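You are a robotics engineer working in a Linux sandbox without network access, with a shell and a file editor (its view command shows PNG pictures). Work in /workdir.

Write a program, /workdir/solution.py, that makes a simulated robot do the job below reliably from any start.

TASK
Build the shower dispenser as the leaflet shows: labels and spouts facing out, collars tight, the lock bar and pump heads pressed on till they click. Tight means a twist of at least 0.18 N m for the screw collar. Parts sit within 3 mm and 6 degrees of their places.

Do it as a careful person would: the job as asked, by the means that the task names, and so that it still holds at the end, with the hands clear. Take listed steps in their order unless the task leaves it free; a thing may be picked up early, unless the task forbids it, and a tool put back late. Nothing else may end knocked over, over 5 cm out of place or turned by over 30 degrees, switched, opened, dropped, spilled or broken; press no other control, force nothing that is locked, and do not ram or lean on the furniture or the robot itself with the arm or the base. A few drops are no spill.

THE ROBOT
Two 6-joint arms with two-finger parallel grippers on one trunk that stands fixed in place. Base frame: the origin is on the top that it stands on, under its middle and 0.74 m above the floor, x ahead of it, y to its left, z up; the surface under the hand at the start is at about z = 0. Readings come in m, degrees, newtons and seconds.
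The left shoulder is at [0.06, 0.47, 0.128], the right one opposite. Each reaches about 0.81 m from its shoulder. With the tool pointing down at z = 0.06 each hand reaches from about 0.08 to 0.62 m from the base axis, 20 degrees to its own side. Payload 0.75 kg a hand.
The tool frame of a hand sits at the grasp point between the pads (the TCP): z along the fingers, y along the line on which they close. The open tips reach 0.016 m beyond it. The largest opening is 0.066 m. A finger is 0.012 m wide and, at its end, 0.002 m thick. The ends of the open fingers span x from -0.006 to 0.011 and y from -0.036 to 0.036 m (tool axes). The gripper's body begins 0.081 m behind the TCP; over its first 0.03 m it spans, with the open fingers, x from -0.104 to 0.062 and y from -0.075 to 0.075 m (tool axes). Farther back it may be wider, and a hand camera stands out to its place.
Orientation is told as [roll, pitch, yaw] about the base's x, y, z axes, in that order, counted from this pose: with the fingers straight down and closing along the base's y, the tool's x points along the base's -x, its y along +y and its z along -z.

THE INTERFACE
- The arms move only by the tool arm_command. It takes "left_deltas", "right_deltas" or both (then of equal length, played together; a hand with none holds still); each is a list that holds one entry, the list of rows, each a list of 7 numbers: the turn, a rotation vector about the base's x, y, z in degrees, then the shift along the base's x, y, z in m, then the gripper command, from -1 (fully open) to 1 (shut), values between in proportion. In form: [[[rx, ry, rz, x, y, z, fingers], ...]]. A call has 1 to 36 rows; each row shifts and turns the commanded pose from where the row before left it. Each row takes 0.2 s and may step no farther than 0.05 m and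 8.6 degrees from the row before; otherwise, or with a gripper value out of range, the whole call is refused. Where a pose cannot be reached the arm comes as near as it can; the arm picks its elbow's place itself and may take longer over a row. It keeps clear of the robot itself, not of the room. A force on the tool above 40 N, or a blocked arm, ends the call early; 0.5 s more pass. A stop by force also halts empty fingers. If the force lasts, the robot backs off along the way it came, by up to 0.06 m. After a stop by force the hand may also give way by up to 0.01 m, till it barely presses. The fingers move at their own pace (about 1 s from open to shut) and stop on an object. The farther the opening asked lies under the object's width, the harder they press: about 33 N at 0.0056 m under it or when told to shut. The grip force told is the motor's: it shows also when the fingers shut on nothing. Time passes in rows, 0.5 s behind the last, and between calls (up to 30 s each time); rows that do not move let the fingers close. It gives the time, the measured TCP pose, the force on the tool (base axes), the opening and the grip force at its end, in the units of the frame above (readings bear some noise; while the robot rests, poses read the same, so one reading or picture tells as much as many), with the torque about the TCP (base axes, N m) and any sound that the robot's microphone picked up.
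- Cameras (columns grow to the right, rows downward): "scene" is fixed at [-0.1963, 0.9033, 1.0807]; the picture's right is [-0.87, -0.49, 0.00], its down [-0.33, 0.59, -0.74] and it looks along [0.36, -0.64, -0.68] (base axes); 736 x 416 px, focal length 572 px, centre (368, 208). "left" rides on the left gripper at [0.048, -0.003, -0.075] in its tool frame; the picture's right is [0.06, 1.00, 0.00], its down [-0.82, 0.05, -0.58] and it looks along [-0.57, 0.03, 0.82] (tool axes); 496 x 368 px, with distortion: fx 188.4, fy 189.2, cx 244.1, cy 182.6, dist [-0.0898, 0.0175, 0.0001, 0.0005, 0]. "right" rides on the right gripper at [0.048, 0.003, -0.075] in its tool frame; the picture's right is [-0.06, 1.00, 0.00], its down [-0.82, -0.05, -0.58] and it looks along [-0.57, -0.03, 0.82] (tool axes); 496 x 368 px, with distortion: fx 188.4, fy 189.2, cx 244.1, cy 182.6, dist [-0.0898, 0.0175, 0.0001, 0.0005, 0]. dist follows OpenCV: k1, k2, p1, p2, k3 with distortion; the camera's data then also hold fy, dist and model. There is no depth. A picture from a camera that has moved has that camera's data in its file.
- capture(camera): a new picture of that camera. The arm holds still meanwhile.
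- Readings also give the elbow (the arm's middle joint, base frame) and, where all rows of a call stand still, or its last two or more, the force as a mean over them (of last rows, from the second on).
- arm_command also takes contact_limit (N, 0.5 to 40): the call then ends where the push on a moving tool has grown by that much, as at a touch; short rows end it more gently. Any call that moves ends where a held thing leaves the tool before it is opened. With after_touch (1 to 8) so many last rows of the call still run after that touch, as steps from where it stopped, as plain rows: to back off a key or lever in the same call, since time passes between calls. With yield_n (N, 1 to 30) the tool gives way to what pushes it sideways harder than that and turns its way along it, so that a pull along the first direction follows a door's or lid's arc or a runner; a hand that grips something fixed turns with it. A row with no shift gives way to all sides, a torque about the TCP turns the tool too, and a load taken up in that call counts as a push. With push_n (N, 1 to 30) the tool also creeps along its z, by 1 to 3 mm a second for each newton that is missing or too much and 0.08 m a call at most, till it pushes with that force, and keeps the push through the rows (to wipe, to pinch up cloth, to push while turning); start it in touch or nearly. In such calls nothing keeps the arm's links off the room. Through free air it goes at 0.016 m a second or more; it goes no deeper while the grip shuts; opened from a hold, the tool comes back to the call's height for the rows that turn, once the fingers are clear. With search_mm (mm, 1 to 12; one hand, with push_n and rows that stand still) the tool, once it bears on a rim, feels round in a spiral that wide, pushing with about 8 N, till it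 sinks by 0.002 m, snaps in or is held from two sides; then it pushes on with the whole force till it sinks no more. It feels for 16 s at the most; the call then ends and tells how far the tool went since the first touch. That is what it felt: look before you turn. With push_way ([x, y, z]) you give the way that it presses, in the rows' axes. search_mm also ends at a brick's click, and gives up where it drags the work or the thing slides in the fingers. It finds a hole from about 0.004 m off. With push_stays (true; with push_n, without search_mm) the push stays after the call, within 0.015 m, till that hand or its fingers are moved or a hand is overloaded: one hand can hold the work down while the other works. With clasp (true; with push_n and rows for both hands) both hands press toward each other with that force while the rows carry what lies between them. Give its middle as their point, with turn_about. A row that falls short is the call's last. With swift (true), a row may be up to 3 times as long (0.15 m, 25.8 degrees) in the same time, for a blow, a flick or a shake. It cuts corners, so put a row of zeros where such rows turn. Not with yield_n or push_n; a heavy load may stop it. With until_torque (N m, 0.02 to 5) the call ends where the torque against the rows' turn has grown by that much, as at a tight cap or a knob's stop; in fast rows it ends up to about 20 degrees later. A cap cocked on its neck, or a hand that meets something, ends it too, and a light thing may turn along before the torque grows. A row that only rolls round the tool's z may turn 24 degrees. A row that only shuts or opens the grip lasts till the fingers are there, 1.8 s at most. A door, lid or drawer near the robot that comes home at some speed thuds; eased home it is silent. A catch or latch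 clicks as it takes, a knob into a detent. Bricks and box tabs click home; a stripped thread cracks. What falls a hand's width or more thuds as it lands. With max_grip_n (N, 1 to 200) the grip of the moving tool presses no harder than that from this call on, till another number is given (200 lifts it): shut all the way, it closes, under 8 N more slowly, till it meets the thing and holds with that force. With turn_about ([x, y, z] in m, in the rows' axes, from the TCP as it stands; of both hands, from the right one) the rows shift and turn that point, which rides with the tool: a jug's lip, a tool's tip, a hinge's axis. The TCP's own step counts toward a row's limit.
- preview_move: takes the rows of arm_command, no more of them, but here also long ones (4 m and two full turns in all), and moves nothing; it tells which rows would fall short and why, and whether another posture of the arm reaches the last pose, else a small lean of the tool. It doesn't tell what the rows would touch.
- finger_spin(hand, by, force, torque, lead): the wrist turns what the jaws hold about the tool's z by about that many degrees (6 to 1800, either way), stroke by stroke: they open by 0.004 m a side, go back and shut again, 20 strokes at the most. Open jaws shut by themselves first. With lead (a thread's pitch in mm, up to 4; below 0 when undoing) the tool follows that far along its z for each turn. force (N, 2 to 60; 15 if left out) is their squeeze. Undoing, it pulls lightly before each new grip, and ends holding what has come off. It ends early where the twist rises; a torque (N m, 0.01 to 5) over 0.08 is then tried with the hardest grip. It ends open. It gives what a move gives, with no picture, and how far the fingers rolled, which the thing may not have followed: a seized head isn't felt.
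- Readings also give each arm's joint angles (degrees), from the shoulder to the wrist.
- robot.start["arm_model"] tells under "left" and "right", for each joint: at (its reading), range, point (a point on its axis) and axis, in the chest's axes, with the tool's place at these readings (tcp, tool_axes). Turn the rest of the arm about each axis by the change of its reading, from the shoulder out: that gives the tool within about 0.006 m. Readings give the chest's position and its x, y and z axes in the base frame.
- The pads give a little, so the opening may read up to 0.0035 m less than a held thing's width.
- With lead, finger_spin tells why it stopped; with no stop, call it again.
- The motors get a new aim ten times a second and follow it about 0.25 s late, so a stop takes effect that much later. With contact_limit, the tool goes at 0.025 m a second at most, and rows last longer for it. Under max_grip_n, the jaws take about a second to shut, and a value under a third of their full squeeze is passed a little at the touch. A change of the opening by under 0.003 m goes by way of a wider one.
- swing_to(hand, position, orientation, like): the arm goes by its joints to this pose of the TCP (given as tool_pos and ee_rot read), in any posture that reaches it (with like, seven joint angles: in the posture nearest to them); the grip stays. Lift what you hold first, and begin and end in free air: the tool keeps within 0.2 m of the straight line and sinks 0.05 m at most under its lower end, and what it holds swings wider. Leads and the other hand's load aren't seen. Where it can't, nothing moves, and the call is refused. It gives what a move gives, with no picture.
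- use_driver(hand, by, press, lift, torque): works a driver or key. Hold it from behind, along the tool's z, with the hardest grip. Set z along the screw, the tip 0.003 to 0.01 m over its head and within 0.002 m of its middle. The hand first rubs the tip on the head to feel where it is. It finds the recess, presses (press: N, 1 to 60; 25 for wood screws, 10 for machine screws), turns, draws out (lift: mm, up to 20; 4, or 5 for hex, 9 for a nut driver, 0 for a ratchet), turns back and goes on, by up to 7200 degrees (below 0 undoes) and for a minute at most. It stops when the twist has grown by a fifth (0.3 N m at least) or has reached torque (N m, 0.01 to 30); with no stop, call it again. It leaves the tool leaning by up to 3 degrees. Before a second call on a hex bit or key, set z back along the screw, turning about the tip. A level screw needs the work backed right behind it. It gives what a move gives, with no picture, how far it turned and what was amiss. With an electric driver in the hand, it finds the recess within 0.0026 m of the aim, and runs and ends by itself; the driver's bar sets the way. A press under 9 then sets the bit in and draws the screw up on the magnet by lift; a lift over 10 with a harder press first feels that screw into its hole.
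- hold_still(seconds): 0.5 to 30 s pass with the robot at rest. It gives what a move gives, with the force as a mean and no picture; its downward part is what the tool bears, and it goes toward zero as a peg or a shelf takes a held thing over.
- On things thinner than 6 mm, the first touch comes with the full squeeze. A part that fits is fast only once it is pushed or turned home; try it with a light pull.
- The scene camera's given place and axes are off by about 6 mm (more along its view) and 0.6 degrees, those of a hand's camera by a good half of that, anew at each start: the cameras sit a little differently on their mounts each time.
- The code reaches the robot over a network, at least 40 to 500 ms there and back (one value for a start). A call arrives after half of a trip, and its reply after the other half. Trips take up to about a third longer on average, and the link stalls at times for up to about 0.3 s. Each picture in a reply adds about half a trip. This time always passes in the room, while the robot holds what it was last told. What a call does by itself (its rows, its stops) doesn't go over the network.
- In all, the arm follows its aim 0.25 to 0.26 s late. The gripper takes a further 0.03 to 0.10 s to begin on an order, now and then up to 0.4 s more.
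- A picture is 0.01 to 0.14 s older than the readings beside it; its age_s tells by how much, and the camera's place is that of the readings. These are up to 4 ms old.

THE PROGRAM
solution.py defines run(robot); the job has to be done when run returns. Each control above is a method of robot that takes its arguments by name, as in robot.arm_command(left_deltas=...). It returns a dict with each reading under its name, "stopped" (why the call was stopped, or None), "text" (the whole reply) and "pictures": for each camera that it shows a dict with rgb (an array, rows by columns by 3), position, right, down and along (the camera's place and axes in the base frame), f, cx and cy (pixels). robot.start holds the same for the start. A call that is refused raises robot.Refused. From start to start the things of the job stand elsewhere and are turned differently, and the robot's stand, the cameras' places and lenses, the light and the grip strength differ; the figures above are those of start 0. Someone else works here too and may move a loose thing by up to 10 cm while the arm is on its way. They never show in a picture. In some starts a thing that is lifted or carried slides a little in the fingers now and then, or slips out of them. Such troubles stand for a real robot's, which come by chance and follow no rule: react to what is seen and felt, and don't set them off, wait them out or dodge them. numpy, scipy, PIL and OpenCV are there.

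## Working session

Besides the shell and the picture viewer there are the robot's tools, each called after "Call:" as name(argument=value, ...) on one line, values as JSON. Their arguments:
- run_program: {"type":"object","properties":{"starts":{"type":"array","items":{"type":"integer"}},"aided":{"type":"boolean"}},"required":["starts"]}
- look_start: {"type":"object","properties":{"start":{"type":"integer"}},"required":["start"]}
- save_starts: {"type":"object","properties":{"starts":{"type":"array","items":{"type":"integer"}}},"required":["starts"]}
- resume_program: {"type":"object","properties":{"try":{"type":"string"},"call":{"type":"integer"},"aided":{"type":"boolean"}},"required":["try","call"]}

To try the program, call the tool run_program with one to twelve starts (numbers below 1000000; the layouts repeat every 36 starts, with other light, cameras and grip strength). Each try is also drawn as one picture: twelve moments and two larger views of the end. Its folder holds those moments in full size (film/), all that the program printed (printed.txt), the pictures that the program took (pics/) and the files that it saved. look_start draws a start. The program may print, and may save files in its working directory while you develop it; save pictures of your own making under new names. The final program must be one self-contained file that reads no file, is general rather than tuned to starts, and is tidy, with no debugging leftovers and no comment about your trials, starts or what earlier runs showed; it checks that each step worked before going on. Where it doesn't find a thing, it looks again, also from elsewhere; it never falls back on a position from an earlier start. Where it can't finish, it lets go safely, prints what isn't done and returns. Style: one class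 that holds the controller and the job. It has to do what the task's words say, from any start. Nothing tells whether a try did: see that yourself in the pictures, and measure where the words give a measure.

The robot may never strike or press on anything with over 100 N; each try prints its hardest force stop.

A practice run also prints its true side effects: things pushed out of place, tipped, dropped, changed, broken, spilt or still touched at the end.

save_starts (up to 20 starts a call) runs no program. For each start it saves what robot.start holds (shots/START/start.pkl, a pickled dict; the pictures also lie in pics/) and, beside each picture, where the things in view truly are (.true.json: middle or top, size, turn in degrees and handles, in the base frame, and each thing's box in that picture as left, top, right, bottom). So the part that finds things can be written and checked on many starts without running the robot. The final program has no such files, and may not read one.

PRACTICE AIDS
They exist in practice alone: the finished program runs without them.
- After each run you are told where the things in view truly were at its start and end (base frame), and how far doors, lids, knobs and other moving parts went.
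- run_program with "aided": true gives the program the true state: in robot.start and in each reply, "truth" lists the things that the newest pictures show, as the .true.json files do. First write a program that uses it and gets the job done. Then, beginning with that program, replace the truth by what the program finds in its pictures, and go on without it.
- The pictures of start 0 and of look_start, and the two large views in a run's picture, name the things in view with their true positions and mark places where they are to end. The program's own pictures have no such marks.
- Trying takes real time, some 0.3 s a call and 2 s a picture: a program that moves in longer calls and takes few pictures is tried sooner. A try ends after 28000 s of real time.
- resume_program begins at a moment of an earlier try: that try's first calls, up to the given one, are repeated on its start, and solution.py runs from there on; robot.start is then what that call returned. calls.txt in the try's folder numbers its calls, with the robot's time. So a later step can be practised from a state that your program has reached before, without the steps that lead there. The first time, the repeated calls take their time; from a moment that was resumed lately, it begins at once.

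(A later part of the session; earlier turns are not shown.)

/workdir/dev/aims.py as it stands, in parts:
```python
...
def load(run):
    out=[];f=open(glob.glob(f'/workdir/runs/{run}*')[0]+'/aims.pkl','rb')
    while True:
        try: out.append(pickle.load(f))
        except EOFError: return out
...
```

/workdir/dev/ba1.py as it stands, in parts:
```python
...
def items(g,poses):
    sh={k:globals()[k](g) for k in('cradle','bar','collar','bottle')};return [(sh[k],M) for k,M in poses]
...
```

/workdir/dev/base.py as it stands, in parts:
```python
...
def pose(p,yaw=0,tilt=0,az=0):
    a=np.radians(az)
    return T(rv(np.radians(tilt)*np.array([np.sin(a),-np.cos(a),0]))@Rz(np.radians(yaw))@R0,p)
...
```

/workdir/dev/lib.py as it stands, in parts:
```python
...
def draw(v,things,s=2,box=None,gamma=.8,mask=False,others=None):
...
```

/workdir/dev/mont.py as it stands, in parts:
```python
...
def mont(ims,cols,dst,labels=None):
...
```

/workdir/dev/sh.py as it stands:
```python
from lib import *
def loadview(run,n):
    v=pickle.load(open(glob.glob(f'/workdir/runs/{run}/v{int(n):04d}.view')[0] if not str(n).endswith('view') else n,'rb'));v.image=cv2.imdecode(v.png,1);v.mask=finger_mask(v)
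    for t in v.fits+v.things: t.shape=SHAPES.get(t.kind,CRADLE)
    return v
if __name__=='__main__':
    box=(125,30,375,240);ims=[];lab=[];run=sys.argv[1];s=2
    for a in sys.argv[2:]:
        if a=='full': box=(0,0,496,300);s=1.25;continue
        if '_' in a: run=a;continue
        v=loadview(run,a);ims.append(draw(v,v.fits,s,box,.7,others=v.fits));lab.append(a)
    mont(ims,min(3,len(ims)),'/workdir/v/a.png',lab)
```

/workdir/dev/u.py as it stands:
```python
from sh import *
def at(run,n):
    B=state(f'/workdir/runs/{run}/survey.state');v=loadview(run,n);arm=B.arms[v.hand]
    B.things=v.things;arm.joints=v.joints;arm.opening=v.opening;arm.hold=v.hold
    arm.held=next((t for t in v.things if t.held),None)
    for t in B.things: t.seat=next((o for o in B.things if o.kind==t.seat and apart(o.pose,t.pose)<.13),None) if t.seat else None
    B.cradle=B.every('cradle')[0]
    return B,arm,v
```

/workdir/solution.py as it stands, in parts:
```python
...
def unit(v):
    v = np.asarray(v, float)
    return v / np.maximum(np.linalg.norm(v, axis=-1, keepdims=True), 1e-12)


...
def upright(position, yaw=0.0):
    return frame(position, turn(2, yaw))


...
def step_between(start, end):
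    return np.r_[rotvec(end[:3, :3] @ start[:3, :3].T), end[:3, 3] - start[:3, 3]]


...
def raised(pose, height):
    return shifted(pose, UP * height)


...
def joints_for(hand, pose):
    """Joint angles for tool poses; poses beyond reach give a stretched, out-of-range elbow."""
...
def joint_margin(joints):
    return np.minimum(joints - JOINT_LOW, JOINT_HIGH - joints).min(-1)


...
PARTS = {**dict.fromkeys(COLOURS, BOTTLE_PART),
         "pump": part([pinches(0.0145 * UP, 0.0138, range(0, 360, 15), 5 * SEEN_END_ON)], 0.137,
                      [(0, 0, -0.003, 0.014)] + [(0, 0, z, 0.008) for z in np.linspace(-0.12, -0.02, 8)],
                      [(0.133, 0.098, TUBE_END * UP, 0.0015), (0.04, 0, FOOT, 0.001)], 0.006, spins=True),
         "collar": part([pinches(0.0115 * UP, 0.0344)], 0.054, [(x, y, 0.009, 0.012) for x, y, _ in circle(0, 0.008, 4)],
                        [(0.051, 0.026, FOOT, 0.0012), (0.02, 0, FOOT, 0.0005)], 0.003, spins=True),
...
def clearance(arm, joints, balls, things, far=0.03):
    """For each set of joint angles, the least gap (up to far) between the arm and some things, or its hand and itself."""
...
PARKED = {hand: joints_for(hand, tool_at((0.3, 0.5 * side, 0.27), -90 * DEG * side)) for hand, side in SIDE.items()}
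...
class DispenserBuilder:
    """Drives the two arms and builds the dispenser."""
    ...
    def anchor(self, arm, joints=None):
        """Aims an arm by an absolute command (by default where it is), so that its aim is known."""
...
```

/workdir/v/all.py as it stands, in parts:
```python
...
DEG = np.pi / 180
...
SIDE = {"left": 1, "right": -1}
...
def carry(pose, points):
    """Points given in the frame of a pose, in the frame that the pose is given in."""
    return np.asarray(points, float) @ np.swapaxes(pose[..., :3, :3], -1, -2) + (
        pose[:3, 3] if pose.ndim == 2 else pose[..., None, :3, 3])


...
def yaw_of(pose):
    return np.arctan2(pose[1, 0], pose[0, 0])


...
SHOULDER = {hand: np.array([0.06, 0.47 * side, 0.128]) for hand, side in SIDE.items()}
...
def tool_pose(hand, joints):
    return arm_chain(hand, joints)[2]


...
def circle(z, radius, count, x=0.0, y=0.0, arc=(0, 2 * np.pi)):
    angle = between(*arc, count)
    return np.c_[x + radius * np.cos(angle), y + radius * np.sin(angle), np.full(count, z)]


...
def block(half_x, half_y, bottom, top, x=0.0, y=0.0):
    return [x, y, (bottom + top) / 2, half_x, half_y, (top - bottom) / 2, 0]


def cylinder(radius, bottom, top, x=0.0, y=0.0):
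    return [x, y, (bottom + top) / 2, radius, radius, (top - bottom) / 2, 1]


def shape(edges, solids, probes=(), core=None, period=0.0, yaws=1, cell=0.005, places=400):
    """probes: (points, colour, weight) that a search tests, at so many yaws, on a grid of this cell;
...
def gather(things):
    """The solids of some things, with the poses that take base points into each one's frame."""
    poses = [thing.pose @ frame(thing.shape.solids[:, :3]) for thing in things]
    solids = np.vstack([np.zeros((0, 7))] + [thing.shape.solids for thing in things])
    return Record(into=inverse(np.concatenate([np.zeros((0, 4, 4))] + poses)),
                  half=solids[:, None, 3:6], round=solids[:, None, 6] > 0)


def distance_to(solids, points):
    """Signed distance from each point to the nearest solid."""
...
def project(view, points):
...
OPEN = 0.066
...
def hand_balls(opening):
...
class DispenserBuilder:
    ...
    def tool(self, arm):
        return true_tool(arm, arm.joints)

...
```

View /workdir/v/a.png

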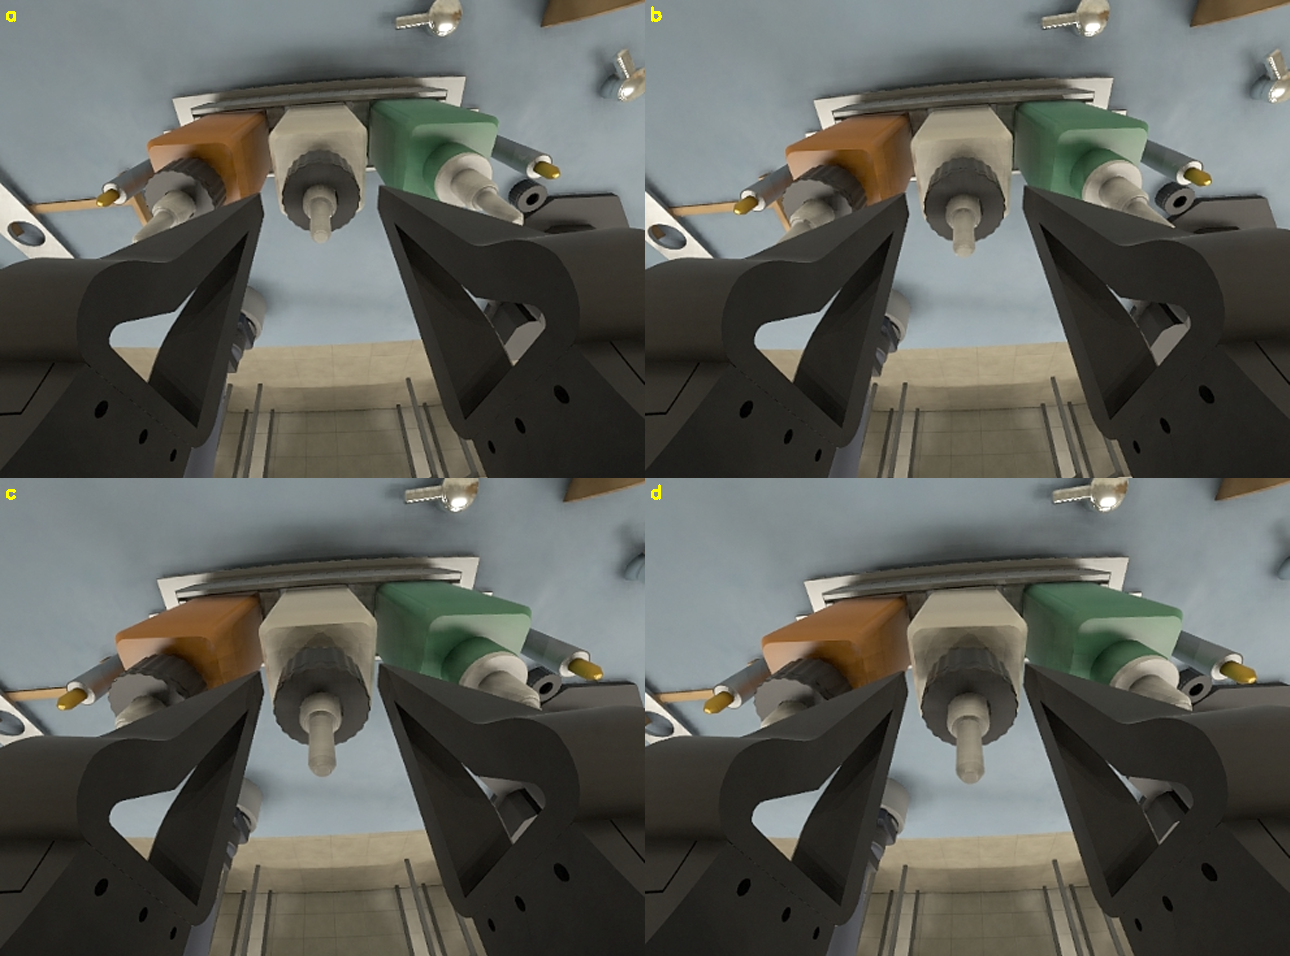

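```bash
cd /workdir/dev && cat > t.py <<'E'
from u import *
import glob
out=[]
for f in sorted(glob.glob('/workdir/runs/02[78]_start*/v*.view')):
    v=pickle.load(open(f,'rb'))
    if v.n<62: continue
    for h in SIDE:
        c=SHOULDER[h]*(1,1,0)
        P=c+np.array([(.11,0,.02),(.07,.09,.02),(.07,-.09,.02),(0,.1*-SIDE[h],.02),(0.04,0,.06)])
        u=project(v,P);d=np.linalg.norm(v.pose[:3,3]-P[0])
        n=((u[:,0]>10)&(u[:,0]<486)&(u[:,1]>10)&(u[:,1]<190)).sum()
        if n>=3 and d<.45: out.append((-n,round(d,3),f,h))
out.sort();print(len(out))
ims=[];lab=[];eyes=[]
for n,d,f,h in out:
    v=loadview('',f);e=(v.pose[:3,3]-SHOULDER[h])*(1,SIDE[h],1)
    if any(np.linalg.norm(e-x)<.1 for x in eyes): continue
    eyes.append(e);print(n,d,f,h,e)
    im=draw(v,[],1.6,(0,0,496,260),.55)
    for r,z,col in((.122,.076,(0,0,255)),(.122,0,(255,0,0))):
        for u in project(v,circle(z,r,60)[:,:3]+SHOULDER[h]*(1,1,0)):
            if abs(u).max()<2000: cv2.circle(im,tuple((u*1.6).astype(int)),1,col,-1)
    ims.append(im);lab.append(f.split('start')[1])
    if len(ims)==6: break
mont(ims,2,'/workdir/v/a.png',lab)
E
python3 t.py; grep -n "def circle" -A4 ../src/*.py
```

```text
17
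-5 0.368 /workdir/runs/027_start17/v0143.view left [0.4  0.05 0.12]
-4 0.344 /workdir/runs/027_start16/v0886.view right [ 0.2  -0.19  0.17]
-4 0.356 /workdir/runs/027_start17/v0102.view left [ 0.07 -0.28  0.11]
-4 0.442 /workdir/runs/028_start12/v1319.view left [ 0.26 -0.3   0.18]
-3 0.141 /workdir/runs/028_start12/v1274.view left [ 0.18 -0.    0.01]
-3 0.371 /workdir/runs/027_start17/v0065.view left [-0.08 -0.23  0.11]
../src/b_shape.py:19:def circle(z, radius, count, x=0.0, y=0.0, arc=(0, 2 * np.pi)):
../src/b_shape.py-20-    angle = between(*arc, count)
../src/b_shape.py-21-    return np.c_[x + radius * np.cos(angle), y + radius * np.sin(angle), np.full(count, z)]
../src/b_shape.py-22-
../src/b_shape.py-23-
```

View /workdir/v/a.png

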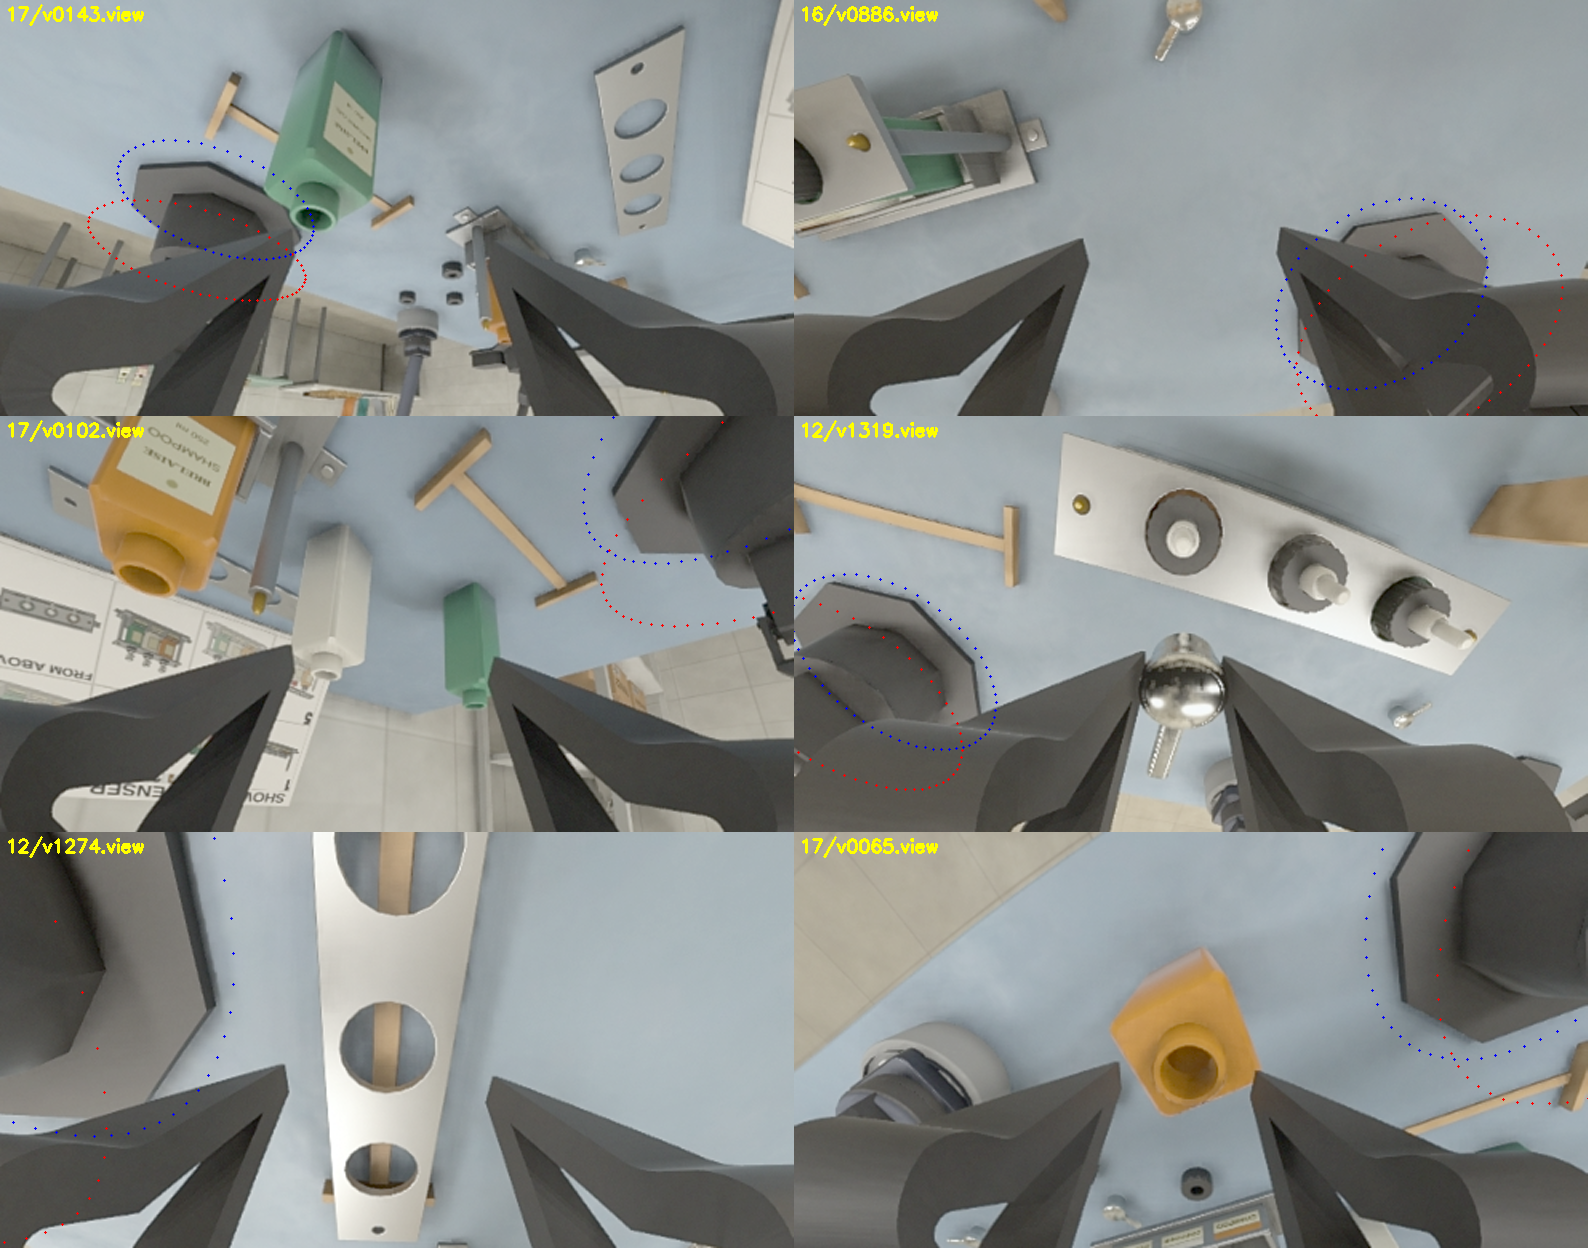

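```bash
cd /workdir && ls; ls dev | tr '\n' ' '; grep -ln "preview_move" dev/* runs/*/*.py 2>/dev/null | head; grep -rn "0\.122\|\.076" dev/*.py dev/src_023/*.py | cut -c1-200 | head; grep -il "preview" runs/*/calls.txt | head
```

```text
__pycache__
dev
pics
runs
shots
solution.py
src
start0
v
aims.py ba.py ba0.py ba1.py ba2.py base.py cal.py dbg.py dim.py dims.py drift.py ed.py eng.py ex1.py ex10.py ex2.py ex3.py ex4.py ex5.py ex6.py ex7.py ex8.py ex9.py f1.py fd.py hb.py hc.py hcol.py hh.py hl.py hp.py hp2.py hp3.py k1.py kin.py lay.py lg.py lib.py ll.py mk.py mont.py rs.py sh.py src_023 src_027 t.py t2.py u.py up.py v1.py z.py zoom.py dev/ex10.py
runs/004_start0/solution.py
runs/026_start7/solution.py
dev/f1.py:4:v=View(L[30]['pic']);X=inv(pose_of(L[30]['r'],'right'))@v.C;print(X[:3,3]);X[:3,3]=[.048,.0027,-.076]
dev/t.py:20:    for r,z,col in((.122,.076,(0,0,255)),(.122,0,(255,0,0))):
dev/src_023/a_geo.py:111:    "left": frame((0.0478, -0.0029, -0.076), rotation(np.array([-28.0, -26.47, 83.63]) * DEG)),
dev/src_023/a_geo.py:112:    "right": frame((0.048, 0.0027, -0.076), rotation(np.array([-26.83, -28.53, 90.22]) * DEG)),
dev/src_023/b_shape.py:173:    probes = [(np.r_[lattice([-0.018, 0.018], [-0.122, -0.1, -0.034, 0.034, 0.1, 0.122], [0.005]),
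dev/src_023/f_plan.py:49:    back = np.interp(z, [-0.076, -0.052, 0.0154], [-0.018, -0.0237, -0.002]) + 0.7 * radius
dev/src_023/f_plan.py:50:    front = np.interp(z, [-0.076, -0.042, 0.0174], [0.021, 0.024, 0.009]) - 0.7 * radius
runs/004_start0/calls.txt
runs/026_start7/calls.txt
```

```bash
cd /workdir && grep -n "FIXTURES = " -A4 dev/src_023/f_plan.py dev/src_027/f_plan.py | cut -c1-220; grep -n "preview_move" -B3 -A3 runs/026_start7/solution.py | cut -c1-200; grep -i -c preview runs/026_start7/calls.txt; grep -i "preview\|itself" runs/026_start7/log.txt | head -20 | cut -c1-330; grep -h -o "itself[^']*" runs/02*/log.txt | sort | uniq -c | head
```

```text
dev/src_023/f_plan.py:12:FIXTURES = [Record(kind="fixture", pose=np.eye(4), shape=shape([], solids)) for solids in (
dev/src_023/f_plan.py-13-    [block(2, 2, -1, 0)], [cylinder(0.05, 0, 0.06), cylinder(0.035, 0, 1)],
dev/src_023/f_plan.py-14-    *([cylinder(0.08, 0, 0.012, *at[:2]), cylinder(0.058, 0, 0.15, *at[:2]), block(0.08, 0.045, 0, 0.06, at[0] - 0.08, at[1])]
dev/src_023/f_plan.py-15-      for at in SHOULDER.values()))]
dev/src_023/f_plan.py-16-
--
dev/src_027/f_plan.py:12:FIXTURES = [Record(kind="fixture", pose=np.eye(4), shape=shape([], solids)) for solids in (
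dev/src_027/f_plan.py-13-    [block(2, 2, -1, 0)], [block(0.1, 2, 0, 1, x=0.82)], *([block(2, 0.1, 0, 1, y=y)] for y in (-0.89, 0.89)),
dev/src_027/f_plan.py-14-    [cylinder(0.05, 0, 0.06), cylinder(0.035, 0, 1)],
dev/src_027/f_plan.py-15-    *([cylinder(0.122, 0, 0.076, *at[:2]), cylinder(0.065, 0, 0.17, *at[:2]), block(0.08, 0.045, 0, 0.06, at[0] - 0.08, at[1])]
dev/src_027/f_plan.py-16-      for at in SHOULDER.values()))]
1753-        qm=q.copy();qm[1:5]=q0[1:5];qs=np.vstack([np.linspace(q0,qm,5),np.linspace(qm,q,4)[1:]]);Ps=tool_pose('right',qs)
1754-        g=float(1-2*r.choice([.043,.066])/OPEN)
1755-        rows=[[*(s[:3]/DEG).tolist(),*s[3:].tolist(),g] for s in (step_between(a,b) for a,b in zip(Ps,Ps[1:]))]
1756:        try: t=robot.preview_move(right_deltas=[rows])['text']
1757-        except robot.Refused as e: t='REFUSED '+str(e)
1758-        out.append((q,g,t))
1759-    pickle.dump(out,open('pv.pkl','wb'))
500grep: runs/026_start7/log.txt: No such file or directory
```

```bash
cd /workdir && sed -n 1738,1753p runs/026_start7/solution.py | cut -c1-220; cd dev; cat > t.py <<'E'
from u import *
import re,collections
D=pickle.load(open('/workdir/runs/026_start7/pv.pkl','rb'))
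print(collections.Counter(re.sub(r'[-\d.]+','N',t)[:260] for q,g,t in D).most_common(6))
print([t for q,g,t in D if 'itself' in t or 'own' in t][:2])
E
python3 t.py | cut -c1-2500
```

```text
def run(robot):
    DispenserBuilder(robot).build()


import pickle
def run(robot):
    B=DispenserBuilder(robot);arm=B.arms['right'];r=np.random.default_rng(1);out=[]
    q0=joints_for('right',tool_at((.34,-.47,.25),0));B.anchor(arm,q0);P0=tool_pose('right',q0)
    while len(out)<500:
        h=r.uniform(-60,115)*DEG;d=r.uniform(.11,.27);z=r.choice([.02,.03,.06,.15,.22])
        T=tool_at(np.r_[SHOULDER['right'][:2]+d*np.array([np.cos(h),np.sin(h)]),z],r.uniform(-np.pi,np.pi),r.choice([0,10,20,30,40,50,60,-15,-30])*DEG)
        q=joints_for('right',T)
        if not joint_margin(q)>3*DEG: continue
        qm=q.copy();qm[1:5]=q0[1:5];qs=np.vstack([np.linspace(q0,qm,5),np.linspace(qm,q,4)[1:]]);Ps=tool_pose('right',qs)
[('every row is in reach', 404), ("right hand would fall short: row N (row N: the arm would meet the robot's body; short by N m and N degrees; no clear posture reaches the last pose from here)", 60), ("right hand would fall short: row N (row N: the arm would meet the robot's body; short by N m and N degrees; no clear posture reaches the last pose from here; it does with the tool turned by [N, N, N] degrees about the base axes)", 35), ("right hand would fall short: row N, N (row N: the arm would meet the robot's body; short by N m and N degrees; no clear posture reaches the last pose from here)", 1)]
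[]
```

```bash
cd /workdir/dev; cat > t.py <<'E'
from u import *
D=pickle.load(open('/workdir/runs/026_start7/pv.pkl','rb'))
q=np.array([d[0] for d in D]);bad=np.array(['short' in d[2] for d in D]);op=np.array([(1-d[1])*OPEN/2 for d in D])
arm=ARMS['right'];at=SHOULDER['right']
T=tool_pose('right',q)
def gaps(solids,own=True):
    th=[Record(pose=np.eye(4),shape=shape([],solids))];g=np.zeros(len(q))
    for o in np.unique(op):
        b=hand_balls(o);c=carry(T[op==o],b[:,:3]);g[op==o]=(distance_to(gather(th),c.reshape(-1,3)).reshape(len(c),-1)-b[:,3]).min(1)
    return g
def err(g):
    s=np.sort(g);e=[((g<x)!=bad).sum() for x in s];k=np.argmin(e);return e[k],round(s[k]*1e3,1),'max gap of refused',round(g[bad].max()*1e3,1),'min of ok',round(g[~bad].min()*1e3,1)
for name,s in {'cyl122':[cylinder(.122,0,.076,*at[:2])],'cyl122+65':[cylinder(.122,0,.076,*at[:2]),cylinder(.065,0,.17,*at[:2])],'cyl11':[cylinder(.11,0,.076,*at[:2])],
  'box':[block(.102,.102,0,.076,*at[:2])],'cone':[cylinder(r,0,z,*at[:2]) for r,z in((.11,.01),(.1,.025),(.09,.04),(.08,.06),(.07,.076))]}.items(): print(name,err(gaps(s)))
g=gaps([cylinder(.122,0,.076,*at[:2]),cylinder(.065,0,.17,*at[:2])])
for k in np.argsort(g):
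    if -.012<g[k]<.012: print('%.1f'%(g[k]*1e3),bad[k],'r%.3f z%.2f h%.0f'%(np.linalg.norm(T[k,:2,3]-at[:2]),T[k,2,3],q[k,0]/DEG),'lean %.0f'%(np.arccos(-T[k,2,2])/DEG),D[k][2].split('short by')[-1][:24] if bad[k] else '')
E
python3 t.py | cut -c1-200
```

```text
Traceback (most recent call last):
  File "/workdir/dev/t.py", line 4, in <module>
    arm=ARMS['right'];at=SHOULDER['right']
        ^^^^
NameError: name 'ARMS' is not defined. Did you mean: 'AREAS'?
```

```bash
cd /workdir/dev; sed -i "s/^arm=ARMS\['right'\];//" t.py; python3 t.py | cut -c1-200
```

```text
cyl122 (np.int64(15), np.float64(-8.8), 'max gap of refused', np.float64(6.0), 'min of ok', np.float64(-10.1))
cyl122+65 (np.int64(15), np.float64(-8.8), 'max gap of refused', np.float64(6.0), 'min of ok', np.float64(-22.1))
cyl11 (np.int64(14), np.float64(3.2), 'max gap of refused', np.float64(16.5), 'min of ok', np.float64(-0.3))
box (np.int64(26), np.float64(4.3), 'max gap of refused', np.float64(19.4), 'min of ok', np.float64(-14.0))
cone (np.int64(19), np.float64(26.8), 'max gap of refused', np.float64(43.4), 'min of ok', np.float64(10.8))
-11.8 True r0.183 z0.03 h7 lean 50  0.032 m and 8.0 degrees
-11.7 True r0.153 z0.06 h-8 lean 0  0.015 m and 0.0 degrees
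-10.9 True r0.146 z0.06 h30 lean 40  0.011 m and 2.0 degrees
-10.7 True r0.143 z0.06 h38 lean 30  0.02 m and 3.0 degrees;
-10.6 True r0.148 z0.06 h92 lean 15  0.007 m and 0.0 degrees
-10.1 False r0.244 z0.03 h28 lean 30 
-10.0 True r0.143 z0.02 h113 lean 15  0.006 m and 0.0 degrees
-9.5 True r0.171 z0.03 h113 lean 0  0.011 m and 0.0 degrees
-9.0 True r0.143 z0.02 h-38 lean 30  0.023 m and 3.0 degrees
-8.8 True r0.152 z0.06 h63 lean 20  0.019 m and 2.0 degrees
-8.8 False r0.156 z0.06 h106 lean 20 
-8.3 False r0.149 z0.03 h9 lean 30 
-8.3 False r0.184 z0.06 h-95 lean 50 
-8.2 False r0.192 z0.02 h-96 lean 50 
-7.5 True r0.162 z0.02 h57 lean 0  0.023 m and 0.0 degrees
-7.5 False r0.148 z0.06 h33 lean 15 
-7.3 True r0.162 z0.03 h40 lean 50  0.025 m and 6.0 degrees
-7.3 False r0.120 z0.15 h79 lean 40 
-7.2 True r0.143 z0.06 h73 lean 30  0.007 m and 1.0 degrees
-5.6 False r0.146 z0.06 h-2 lean 10 
-4.8 False r0.163 z0.02 h91 lean 50 
-3.4 True r0.161 z0.02 h9 lean 30  0.021 m and 3.0 degrees
-3.0 False r0.153 z0.06 h-68 lean 20 
-3.0 False r0.164 z0.06 h60 lean 0 
-2.0 True r0.156 z0.06 h-28 lean 0  0.014 m and 0.0 degrees
-1.8 True r0.148 z0.06 h60 lean 60  0.015 m and 4.0 degrees
-1.3 False r0.167 z0.02 h82 lean 0 
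-1.3 False r0.219 z0.03 h31 lean 50 
-1.0 True r0.163 z0.03 h114 lean 20  0.01 m and 1.0 degrees;
-0.6 False r0.228 z0.02 h63 lean 50 
-0.5 False r0.185 z0.03 h68 lean 10 
-0.5 False r0.173 z0.06 h-58 lean 10 
0.0 False r0.148 z0.03 h-42 lean 30 
0.2 False r0.158 z0.03 h27 lean 0 
0.6 False r0.166 z0.03 h60 lean 20 
1.1 True r0.171 z0.06 h88 lean 30  0.009 m and 2.0 degrees
1.3 False r0.142 z0.03 h-16 lean 30 
1.4 True r0.172 z0.02 h-33 lean 0  0.015 m and 0.0 degrees
2.0 True r0.180 z0.02 h-22 lean 10  0.004 m and 0.0 degrees
2.0 True r0.159 z0.02 h-16 lean 10  0.008 m and 0.0 degrees
2.3 False r0.112 z0.15 h88 lean 10 
3.5 False r0.152 z0.02 h53 lean 0 
4.1 False r0.215 z0.02 h7 lean 15 
4.1 False r0.203 z0.02 h104 lean 15 
4.6 True r0.169 z0.03 h92 lean 20  0.007 m and 1.0 degrees
4.7 False r0.242 z0.02 h98 lean 50 
5.2 False r0.169 z0.03 h-40 lean 10 
6.0 True r0.199 z0.02 h-26 lean 30  0.007 m and 1.0 degrees
6.1 False r0.186 z0.03 h14 lean 0 
6.1 False r0.130 z0.15 h52 lean 20 
6.2 False r0.216 z0.03 h94 lean 20 
6.4 False r0.218 z0.06 h-75 lean 30 
7.4 False r0.194 z0.03 h-29 lean 15 
7.6 False r0.211 z0.02 h24 lean 30 
7.6 False r0.161 z0.06 h-13 lean 30 
7.7 False r0.147 z0.15 h36 lean 30 
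7.9 False r0.197 z0.06 h-86 lean 50 
8.2 False r0.195 z0.15 h31 lean 30 
9.1 False r0.242 z0.03 h53 lean 50 
9.8 False r0.162 z0.06 h-40 lean 10 
9.9 False r0.217 z0.06 h90 lean 30 
10.2 False r0.226 z0.06 h-20 lean 60 
10.8 False r0.174 z0.06 h43 lean 0 
11.3 False r0.126 z0.15 h47 lean 30 
11.3 False r0.170 z0.06 h22 lean 15 
11.6 False r0.221 z0.02 h19 lean 30 
11.7 False r0.166 z0.06 h-60 lean 30 
11.8 False r0.125 z0.15 h54 lean 20 
```

```bash
cd /workdir && cat dev/mk.py && cp solution.py dev/solution_028.py && cat > dev/ex11.py <<'E'
import pickle
def run(robot):
    B=DispenserBuilder(robot);arm=B.arms['right'];out=[]
    B.anchor(arm,PARKED['right']);P0=tool_pose('right',PARKED['right'])
    at=SHOULDER['right']*(1,1,0);c=np.array([.168,-.39,0]);G=PARTS['collar'].grasps
    phys=[Record(pose=np.eye(4),shape=shape([],[block(2,2,-1,0),cylinder(.11,0,.006,*at[:2]),cylinder(.078,0,.08,*at[:2]),cylinder(.065,0,.17,*at[:2])]))]
    for d in (0,-.004,.004):
        T=upright(c+d*unit(c-at))@G.tool;q=joints_for('right',T)
        ok=np.flatnonzero(joint_margin(q)>3*DEG);ok=ok[clearance(arm,q[ok],hand_balls(G.opening[0]),phys)>0]
        print(d,len(ok))
        for k in ok:
            res=[]
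            for z in (0,.02,.04):
                s=step_between(P0,raised(T[k],z));row=[*(s[:3]/DEG).tolist(),*s[3:].tolist(),float(1-2*G.opening[0]/OPEN)]
                try: t=robot.preview_move(right_deltas=[[row]])['text']
                except robot.Refused as e: t='REFUSED '+str(e)
                res.append(t)
                if 'no clear' in t: break
            out.append((d,k,q[k],res))
    pickle.dump(out,open('pv.pkl','wb'))
E
python3 dev/mk.py dev/ex11.py
```

```text
import glob,sys
s=''.join(open(f).read() for f in sorted(glob.glob('/workdir/src/[a-z]_*.py')))
for f in sys.argv[1:]: s+='\n\n'+open(f).read()
open('/workdir/solution.py','w').write(s);compile(s,'solution.py','exec');print(len(s.splitlines()),'lines')
1827 lines
```

Call:
run_program(starts=[23], aided=true)

```text
start 23: the program ran to its end; ended at 34 s after 258 calls; force stops 0; side effects: none; picture: runs/029_start23/film.png
truly, at the start (base frame, m): orange dispenser bottle middle [0.272, 0.094, 0.071], turned -106.0 degrees; dip tube pump middle [0.345, -0.38, 0.094], turned -90.0 degrees; white dispenser bottle middle [0.114, 0.123, 0.071], turned -132.0 degrees; dip tube pump middle [0.345, -0.44, 0.094], turned -90.0 degrees; green dispenser bottle middle [0.338, -0.114, 0.071], turned -37.0 degrees; dip tube pump middle [0.345, -0.5, 0.094], turned -90.0 degrees; screw collar middle [0.168, -0.39, 0.009], turned -169.0 degrees; pump head middle [0.287, -0.429, 0.011], turned 139.0 degrees; screw collar middle [0.468, -0.515, 0.009], turned 72.0 degrees; pump head middle [0.375, -0.586, 0.011], turned 138.0 degrees; screw collar middle [0.411, -0.316, 0.009], turned -6.0 degrees; pump head middle [0.33, -0.239, 0.011], turned -175.0 degrees; lock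 bar middle [0.16, 0.244, 0.012], turned 7.0 degrees
truly, at the end (base frame, m): orange dispenser bottle middle [0.272, 0.094, 0.071], turned -106.0 degrees; dip tube pump middle [0.345, -0.38, 0.094], turned -90.0 degrees; white dispenser bottle middle [0.114, 0.123, 0.071], turned -132.0 degrees; dip tube pump middle [0.345, -0.44, 0.094], turned -90.0 degrees; green dispenser bottle middle [0.338, -0.114, 0.071], turned -37.0 degrees; dip tube pump middle [0.345, -0.5, 0.094], turned -90.0 degrees; screw collar middle [0.168, -0.39, 0.009], turned -169.0 degrees; pump head middle [0.287, -0.429, 0.011], turned 139.0 degrees; screw collar middle [0.468, -0.515, 0.009], turned 72.0 degrees; pump head middle [0.375, -0.586, 0.011], turned 138.0 degrees; screw collar middle [0.411, -0.316, 0.009], turned -6.0 degrees; pump head middle [0.33, -0.239, 0.011], turned -175.0 degrees; lock bar middle [0.16, 0.244, 0.012], turned 7.0 degrees
0 45
-0.004 28
0.004 81
```

```bash
cd /workdir/dev; cat > t.py <<'E'
from u import *
import re,collections
D=pickle.load(open('/workdir/runs/029_start23/pv.pkl','rb'));G=PARTS['collar'].grasps;at=SHOULDER['right']
th=[Record(pose=np.eye(4),shape=shape([],[cylinder(.122,0,.076,*at[:2])]))];b=hand_balls(G.opening[0])
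for d in (0,-.004,.004):
    print(d)
    o=[]
    for dd,k,q,res in D:
        if dd!=d: continue
        g=(distance_to(gather(th),carry(tool_pose('right',q),b[:,:3]))-b[:,3]).min()
        s=''.join('Y' if 'every row' in t else 'N' if 'no clear' in t else '?' for t in res)
        m=re.findall(r'short by ([\d.]+)',res[-1])
        o.append('l%.0f y%.0f g%.0f %s %s'%(np.arcsin(-G.tool[k][2,0])/DEG,yaw_of(G.tool[k])/DEG,g*1e3,s,m[-1] if m else ''))
    print(' | '.join(o))
print(collections.Counter(re.sub(r'[-\d.]+','N',t)[:260] for *_,res in D for t in res).most_common(6))
E
python3 t.py | cut -c1-3000
```

```text
0
l-0 y180 g-26 N 0.029 | l-0 y-170 g-21 N 0.024 | l-0 y-160 g-17 N 0.019 | l-0 y-150 g-9 N 0.007 | l-0 y-140 g-7 ?YY  | l-0 y-130 g-14 N 0.077 | l-0 y-120 g-20 N 0.083 | l-0 y-110 g-25 N 0.087 | l-0 y-100 g-30 N 0.088 | l10 y180 g-32 N 0.038 | l10 y-110 g-31 N 0.088 | l10 y-100 g-35 N 0.089 | l20 y80 g-19 N 0.094 | l30 y80 g-12 N 0.08 | l40 y-20 g-16 N 0.067 | l40 y90 g-15 N 0.072 | l-10 y180 g-20 N 0.022 | l-10 y-170 g-14 N 0.013 | l-10 y-160 g-7 YYY  | l-10 y-150 g-0 YYY  | l-10 y-140 g2 YYY  | l-10 y-130 g-5 ??Y  | l-10 y-120 g-12 N 0.081 | l-10 y-110 g-18 N 0.086 | l-10 y-100 g-23 N 0.088 | l-20 y180 g-13 N 0.009 | l-20 y-170 g-7 YYN 0.003 | l-20 y-160 g-2 YYY  | l-20 y-150 g3 YYY  | l-20 y-140 g5 YYY  | l-20 y-130 g-0 YYY  | l-20 y-120 g-5 ??? 0.053 | l-20 y-110 g-11 N 0.084 | l-30 y180 g-11 YN 0.016 | l-30 y-170 g-7 YYN 0.004 | l-30 y-160 g-2 YYY  | l-30 y-150 g2 YYY  | l-30 y-140 g4 YYY  | l-30 y-130 g-1 Y?? 0.038 | l-30 y-120 g-6 ??? 0.051 | l-30 y-110 g-9 ?N 0.073 | l-30 y-100 g-13 N 0.088 | l-30 y-90 g-17 N 0.089 | l-30 y160 g-19 N 0.036 | l-30 y170 g-14 N 0.021
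-0.004
l-0 y-170 g-24 N 0.027 | l-0 y-160 g-20 N 0.022 | l-0 y-130 g-18 N 0.083 | l-0 y-120 g-22 N 0.088 | l-0 y-110 g-28 N 0.091 | l-10 y-170 g-18 N 0.017 | l-10 y-160 g-11 N 0.007 | l-10 y-150 g-4 YYY  | l-10 y-140 g-2 YYY  | l-10 y-130 g-9 ??? 0.053 | l-10 y-120 g-16 N 0.087 | l-10 y-110 g-22 N 0.09 | l-20 y-170 g-10 YN 0.008 | l-20 y-160 g-6 YYY  | l-20 y-150 g-1 YYY  | l-20 y-140 g1 YYY  | l-20 y-130 g-4 ??? 0.053 | l-20 y-120 g-9 ?N 0.074 | l-30 y180 g-14 N 0.01 | l-30 y-170 g-10 YN 0.012 | l-30 y-160 g-6 YYY  | l-30 y-150 g-2 YYY  | l-30 y-140 g-0 YYY  | l-30 y-130 g-5 ??? 0.051 | l-30 y-120 g-9 ?N 0.074 | l-30 y-110 g-13 N 0.09 | l-30 y-100 g-17 N 0.092 | l-30 y170 g-18 N 0.029
0.004
l-0 y180 g-22 N 0.027 | l-0 y-170 g-20 N 0.022 | l-0 y-160 g-13 N 0.013 | l-0 y-150 g-5 YYY  | l-0 y-140 g-3 ?YY  | l-0 y-130 g-11 N 0.069 | l-0 y-120 g-18 N 0.078 | l-0 y-110 g-21 N 0.083 | l-0 y-100 g-26 N 0.085 | l-0 y-90 g-29 N 0.085 | l-0 y-20 g-31 N 0.078 | l-0 y90 g-30 N 0.142 | l-0 y160 g-30 N 0.041 | l-0 y170 g-27 N 0.033 | l10 y180 g-28 N 0.035 | l10 y-170 g-23 N 0.031 | l10 y-110 g-27 N 0.084 | l10 y-100 g-31 N 0.085 | l10 y-30 g-29 N 0.078 | l10 y-20 g-27 N 0.075 | l10 y90 g-25 N 0.123 | l10 y100 g-29 N 0.075 | l10 y170 g-32 N 0.04 | l20 y-20 g-22 N 0.072 | l20 y-10 g-17 N 0.06 | l20 y-0 g-11 N 0.04 | l20 y70 g-9 N 0.083 | l20 y80 g-16 N 0.094 | l20 y90 g-20 N 0.108 | l20 y100 g-25 N 0.075 | l30 y-20 g-16 N 0.066 | l30 y-10 g-10 N 0.048 | l30 y80 g-8 N 0.08 | l30 y90 g-14 N 0.09 | l30 y100 g-20 N 0.074 | l40 y-30 g-17 N 0.071 | l40 y-20 g-12 N 0.059 | l40 y90 g-11 N 0.071 | l40 y100 g-15 N 0.074 | l40 y110 g-21 N 0.073 | l50 y110 g-18 N 0.074 | l-10 y180 g-17 N 0.018 | l-10 y-170 g-10 N 0.007 | l-10 y-160 g-3 YYY  | l-10 y-150 g4 YYY  | l-10 y-140 g6 YYY  | l-10 y-130 g-1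 YYY  | l-10 y-120 g-8 N 0.074 | l-10 y-110 g-15 N 0.081 | l-10 y-100 g-20 N 0.084 | l-10 y-90 g-24 N 0.086 | l-10 y160 g-25 N 0.034 | l-10 y170 g-21 N 0.026 | l-20 y180 g-9 N 0.003 | l-20 y-170 g-3 YYY  | l-20 y-160 g2 YYY  | l-20 y-150 g7 YYY  | l-20 y-140 g8 YYY  | l-20 y-130 g4 YYY  | l-20 y-120 g-1 ??? 0.041 | l-20 y-110 g-7 ??N 0.053 | l-20 y-100 g-13 N 0.083 | l-20 y-90 g-19 N 0.085 | l-20 y160 g-20 N 0.028 | l-20 y170 g-15 N 0.017 | l-30 y180 g-7 YN 0.01 | l-30 y-170 g-3 YYY  | l-30 y-160 g1 YYY  | l-30 y-150 g6 YYY  | l-30 y-140 g8 YYY  | l-30 y-130 g3 YYY  | l-30 y-120 g-2 ??? 0.048 | l-30 y-110 g-6 ??N 0.052 | l-30 y-100 g-9 N 0.082 | l-30 y-90 g-13 N 0.085 | l-30 y-80 g-19 N 0.086 | l-30 y-70 g-24 N 0.089 | l-30 y140 g-25 N 0.046 | l-30 y150 g-21 N 0.039 | l-30 y160 g-15 N 0.028 | l-30 y170 g-10 N 0.014
[('every row is in reach', 113), ("right hand would fall short: row N (row N: the arm would meet the robot's body; short by N m and N degrees; no clear posture reaches the last pose from here)", 53), ("right hand would fall short: row N (row N: the arm would meet the robot's body; short by N m and N degrees; no clear posture reaches the last pose from here; it does with the tool turned by [N, N, N] degrees about the base axes)", 46), ("right hand would fall short: row N (row N: the arm would meet the robot's body; short by N m and N degrees; another posture of the arm reaches the last pose)", 34), ('right hand would fall short: row N (row N: joint N at its end (N is at the shoulder); short by N m and N degrees; no clear posture reaches the last pose from here)', 6), ('right hand would fall short: row N (row N: joint N at its end (N is at the shoulder); short by N m and N degrees; no clear posture reaches the last pose from here; it does with the tool turned by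 [N, N, N] degrees about the base axes)', 5)]
```

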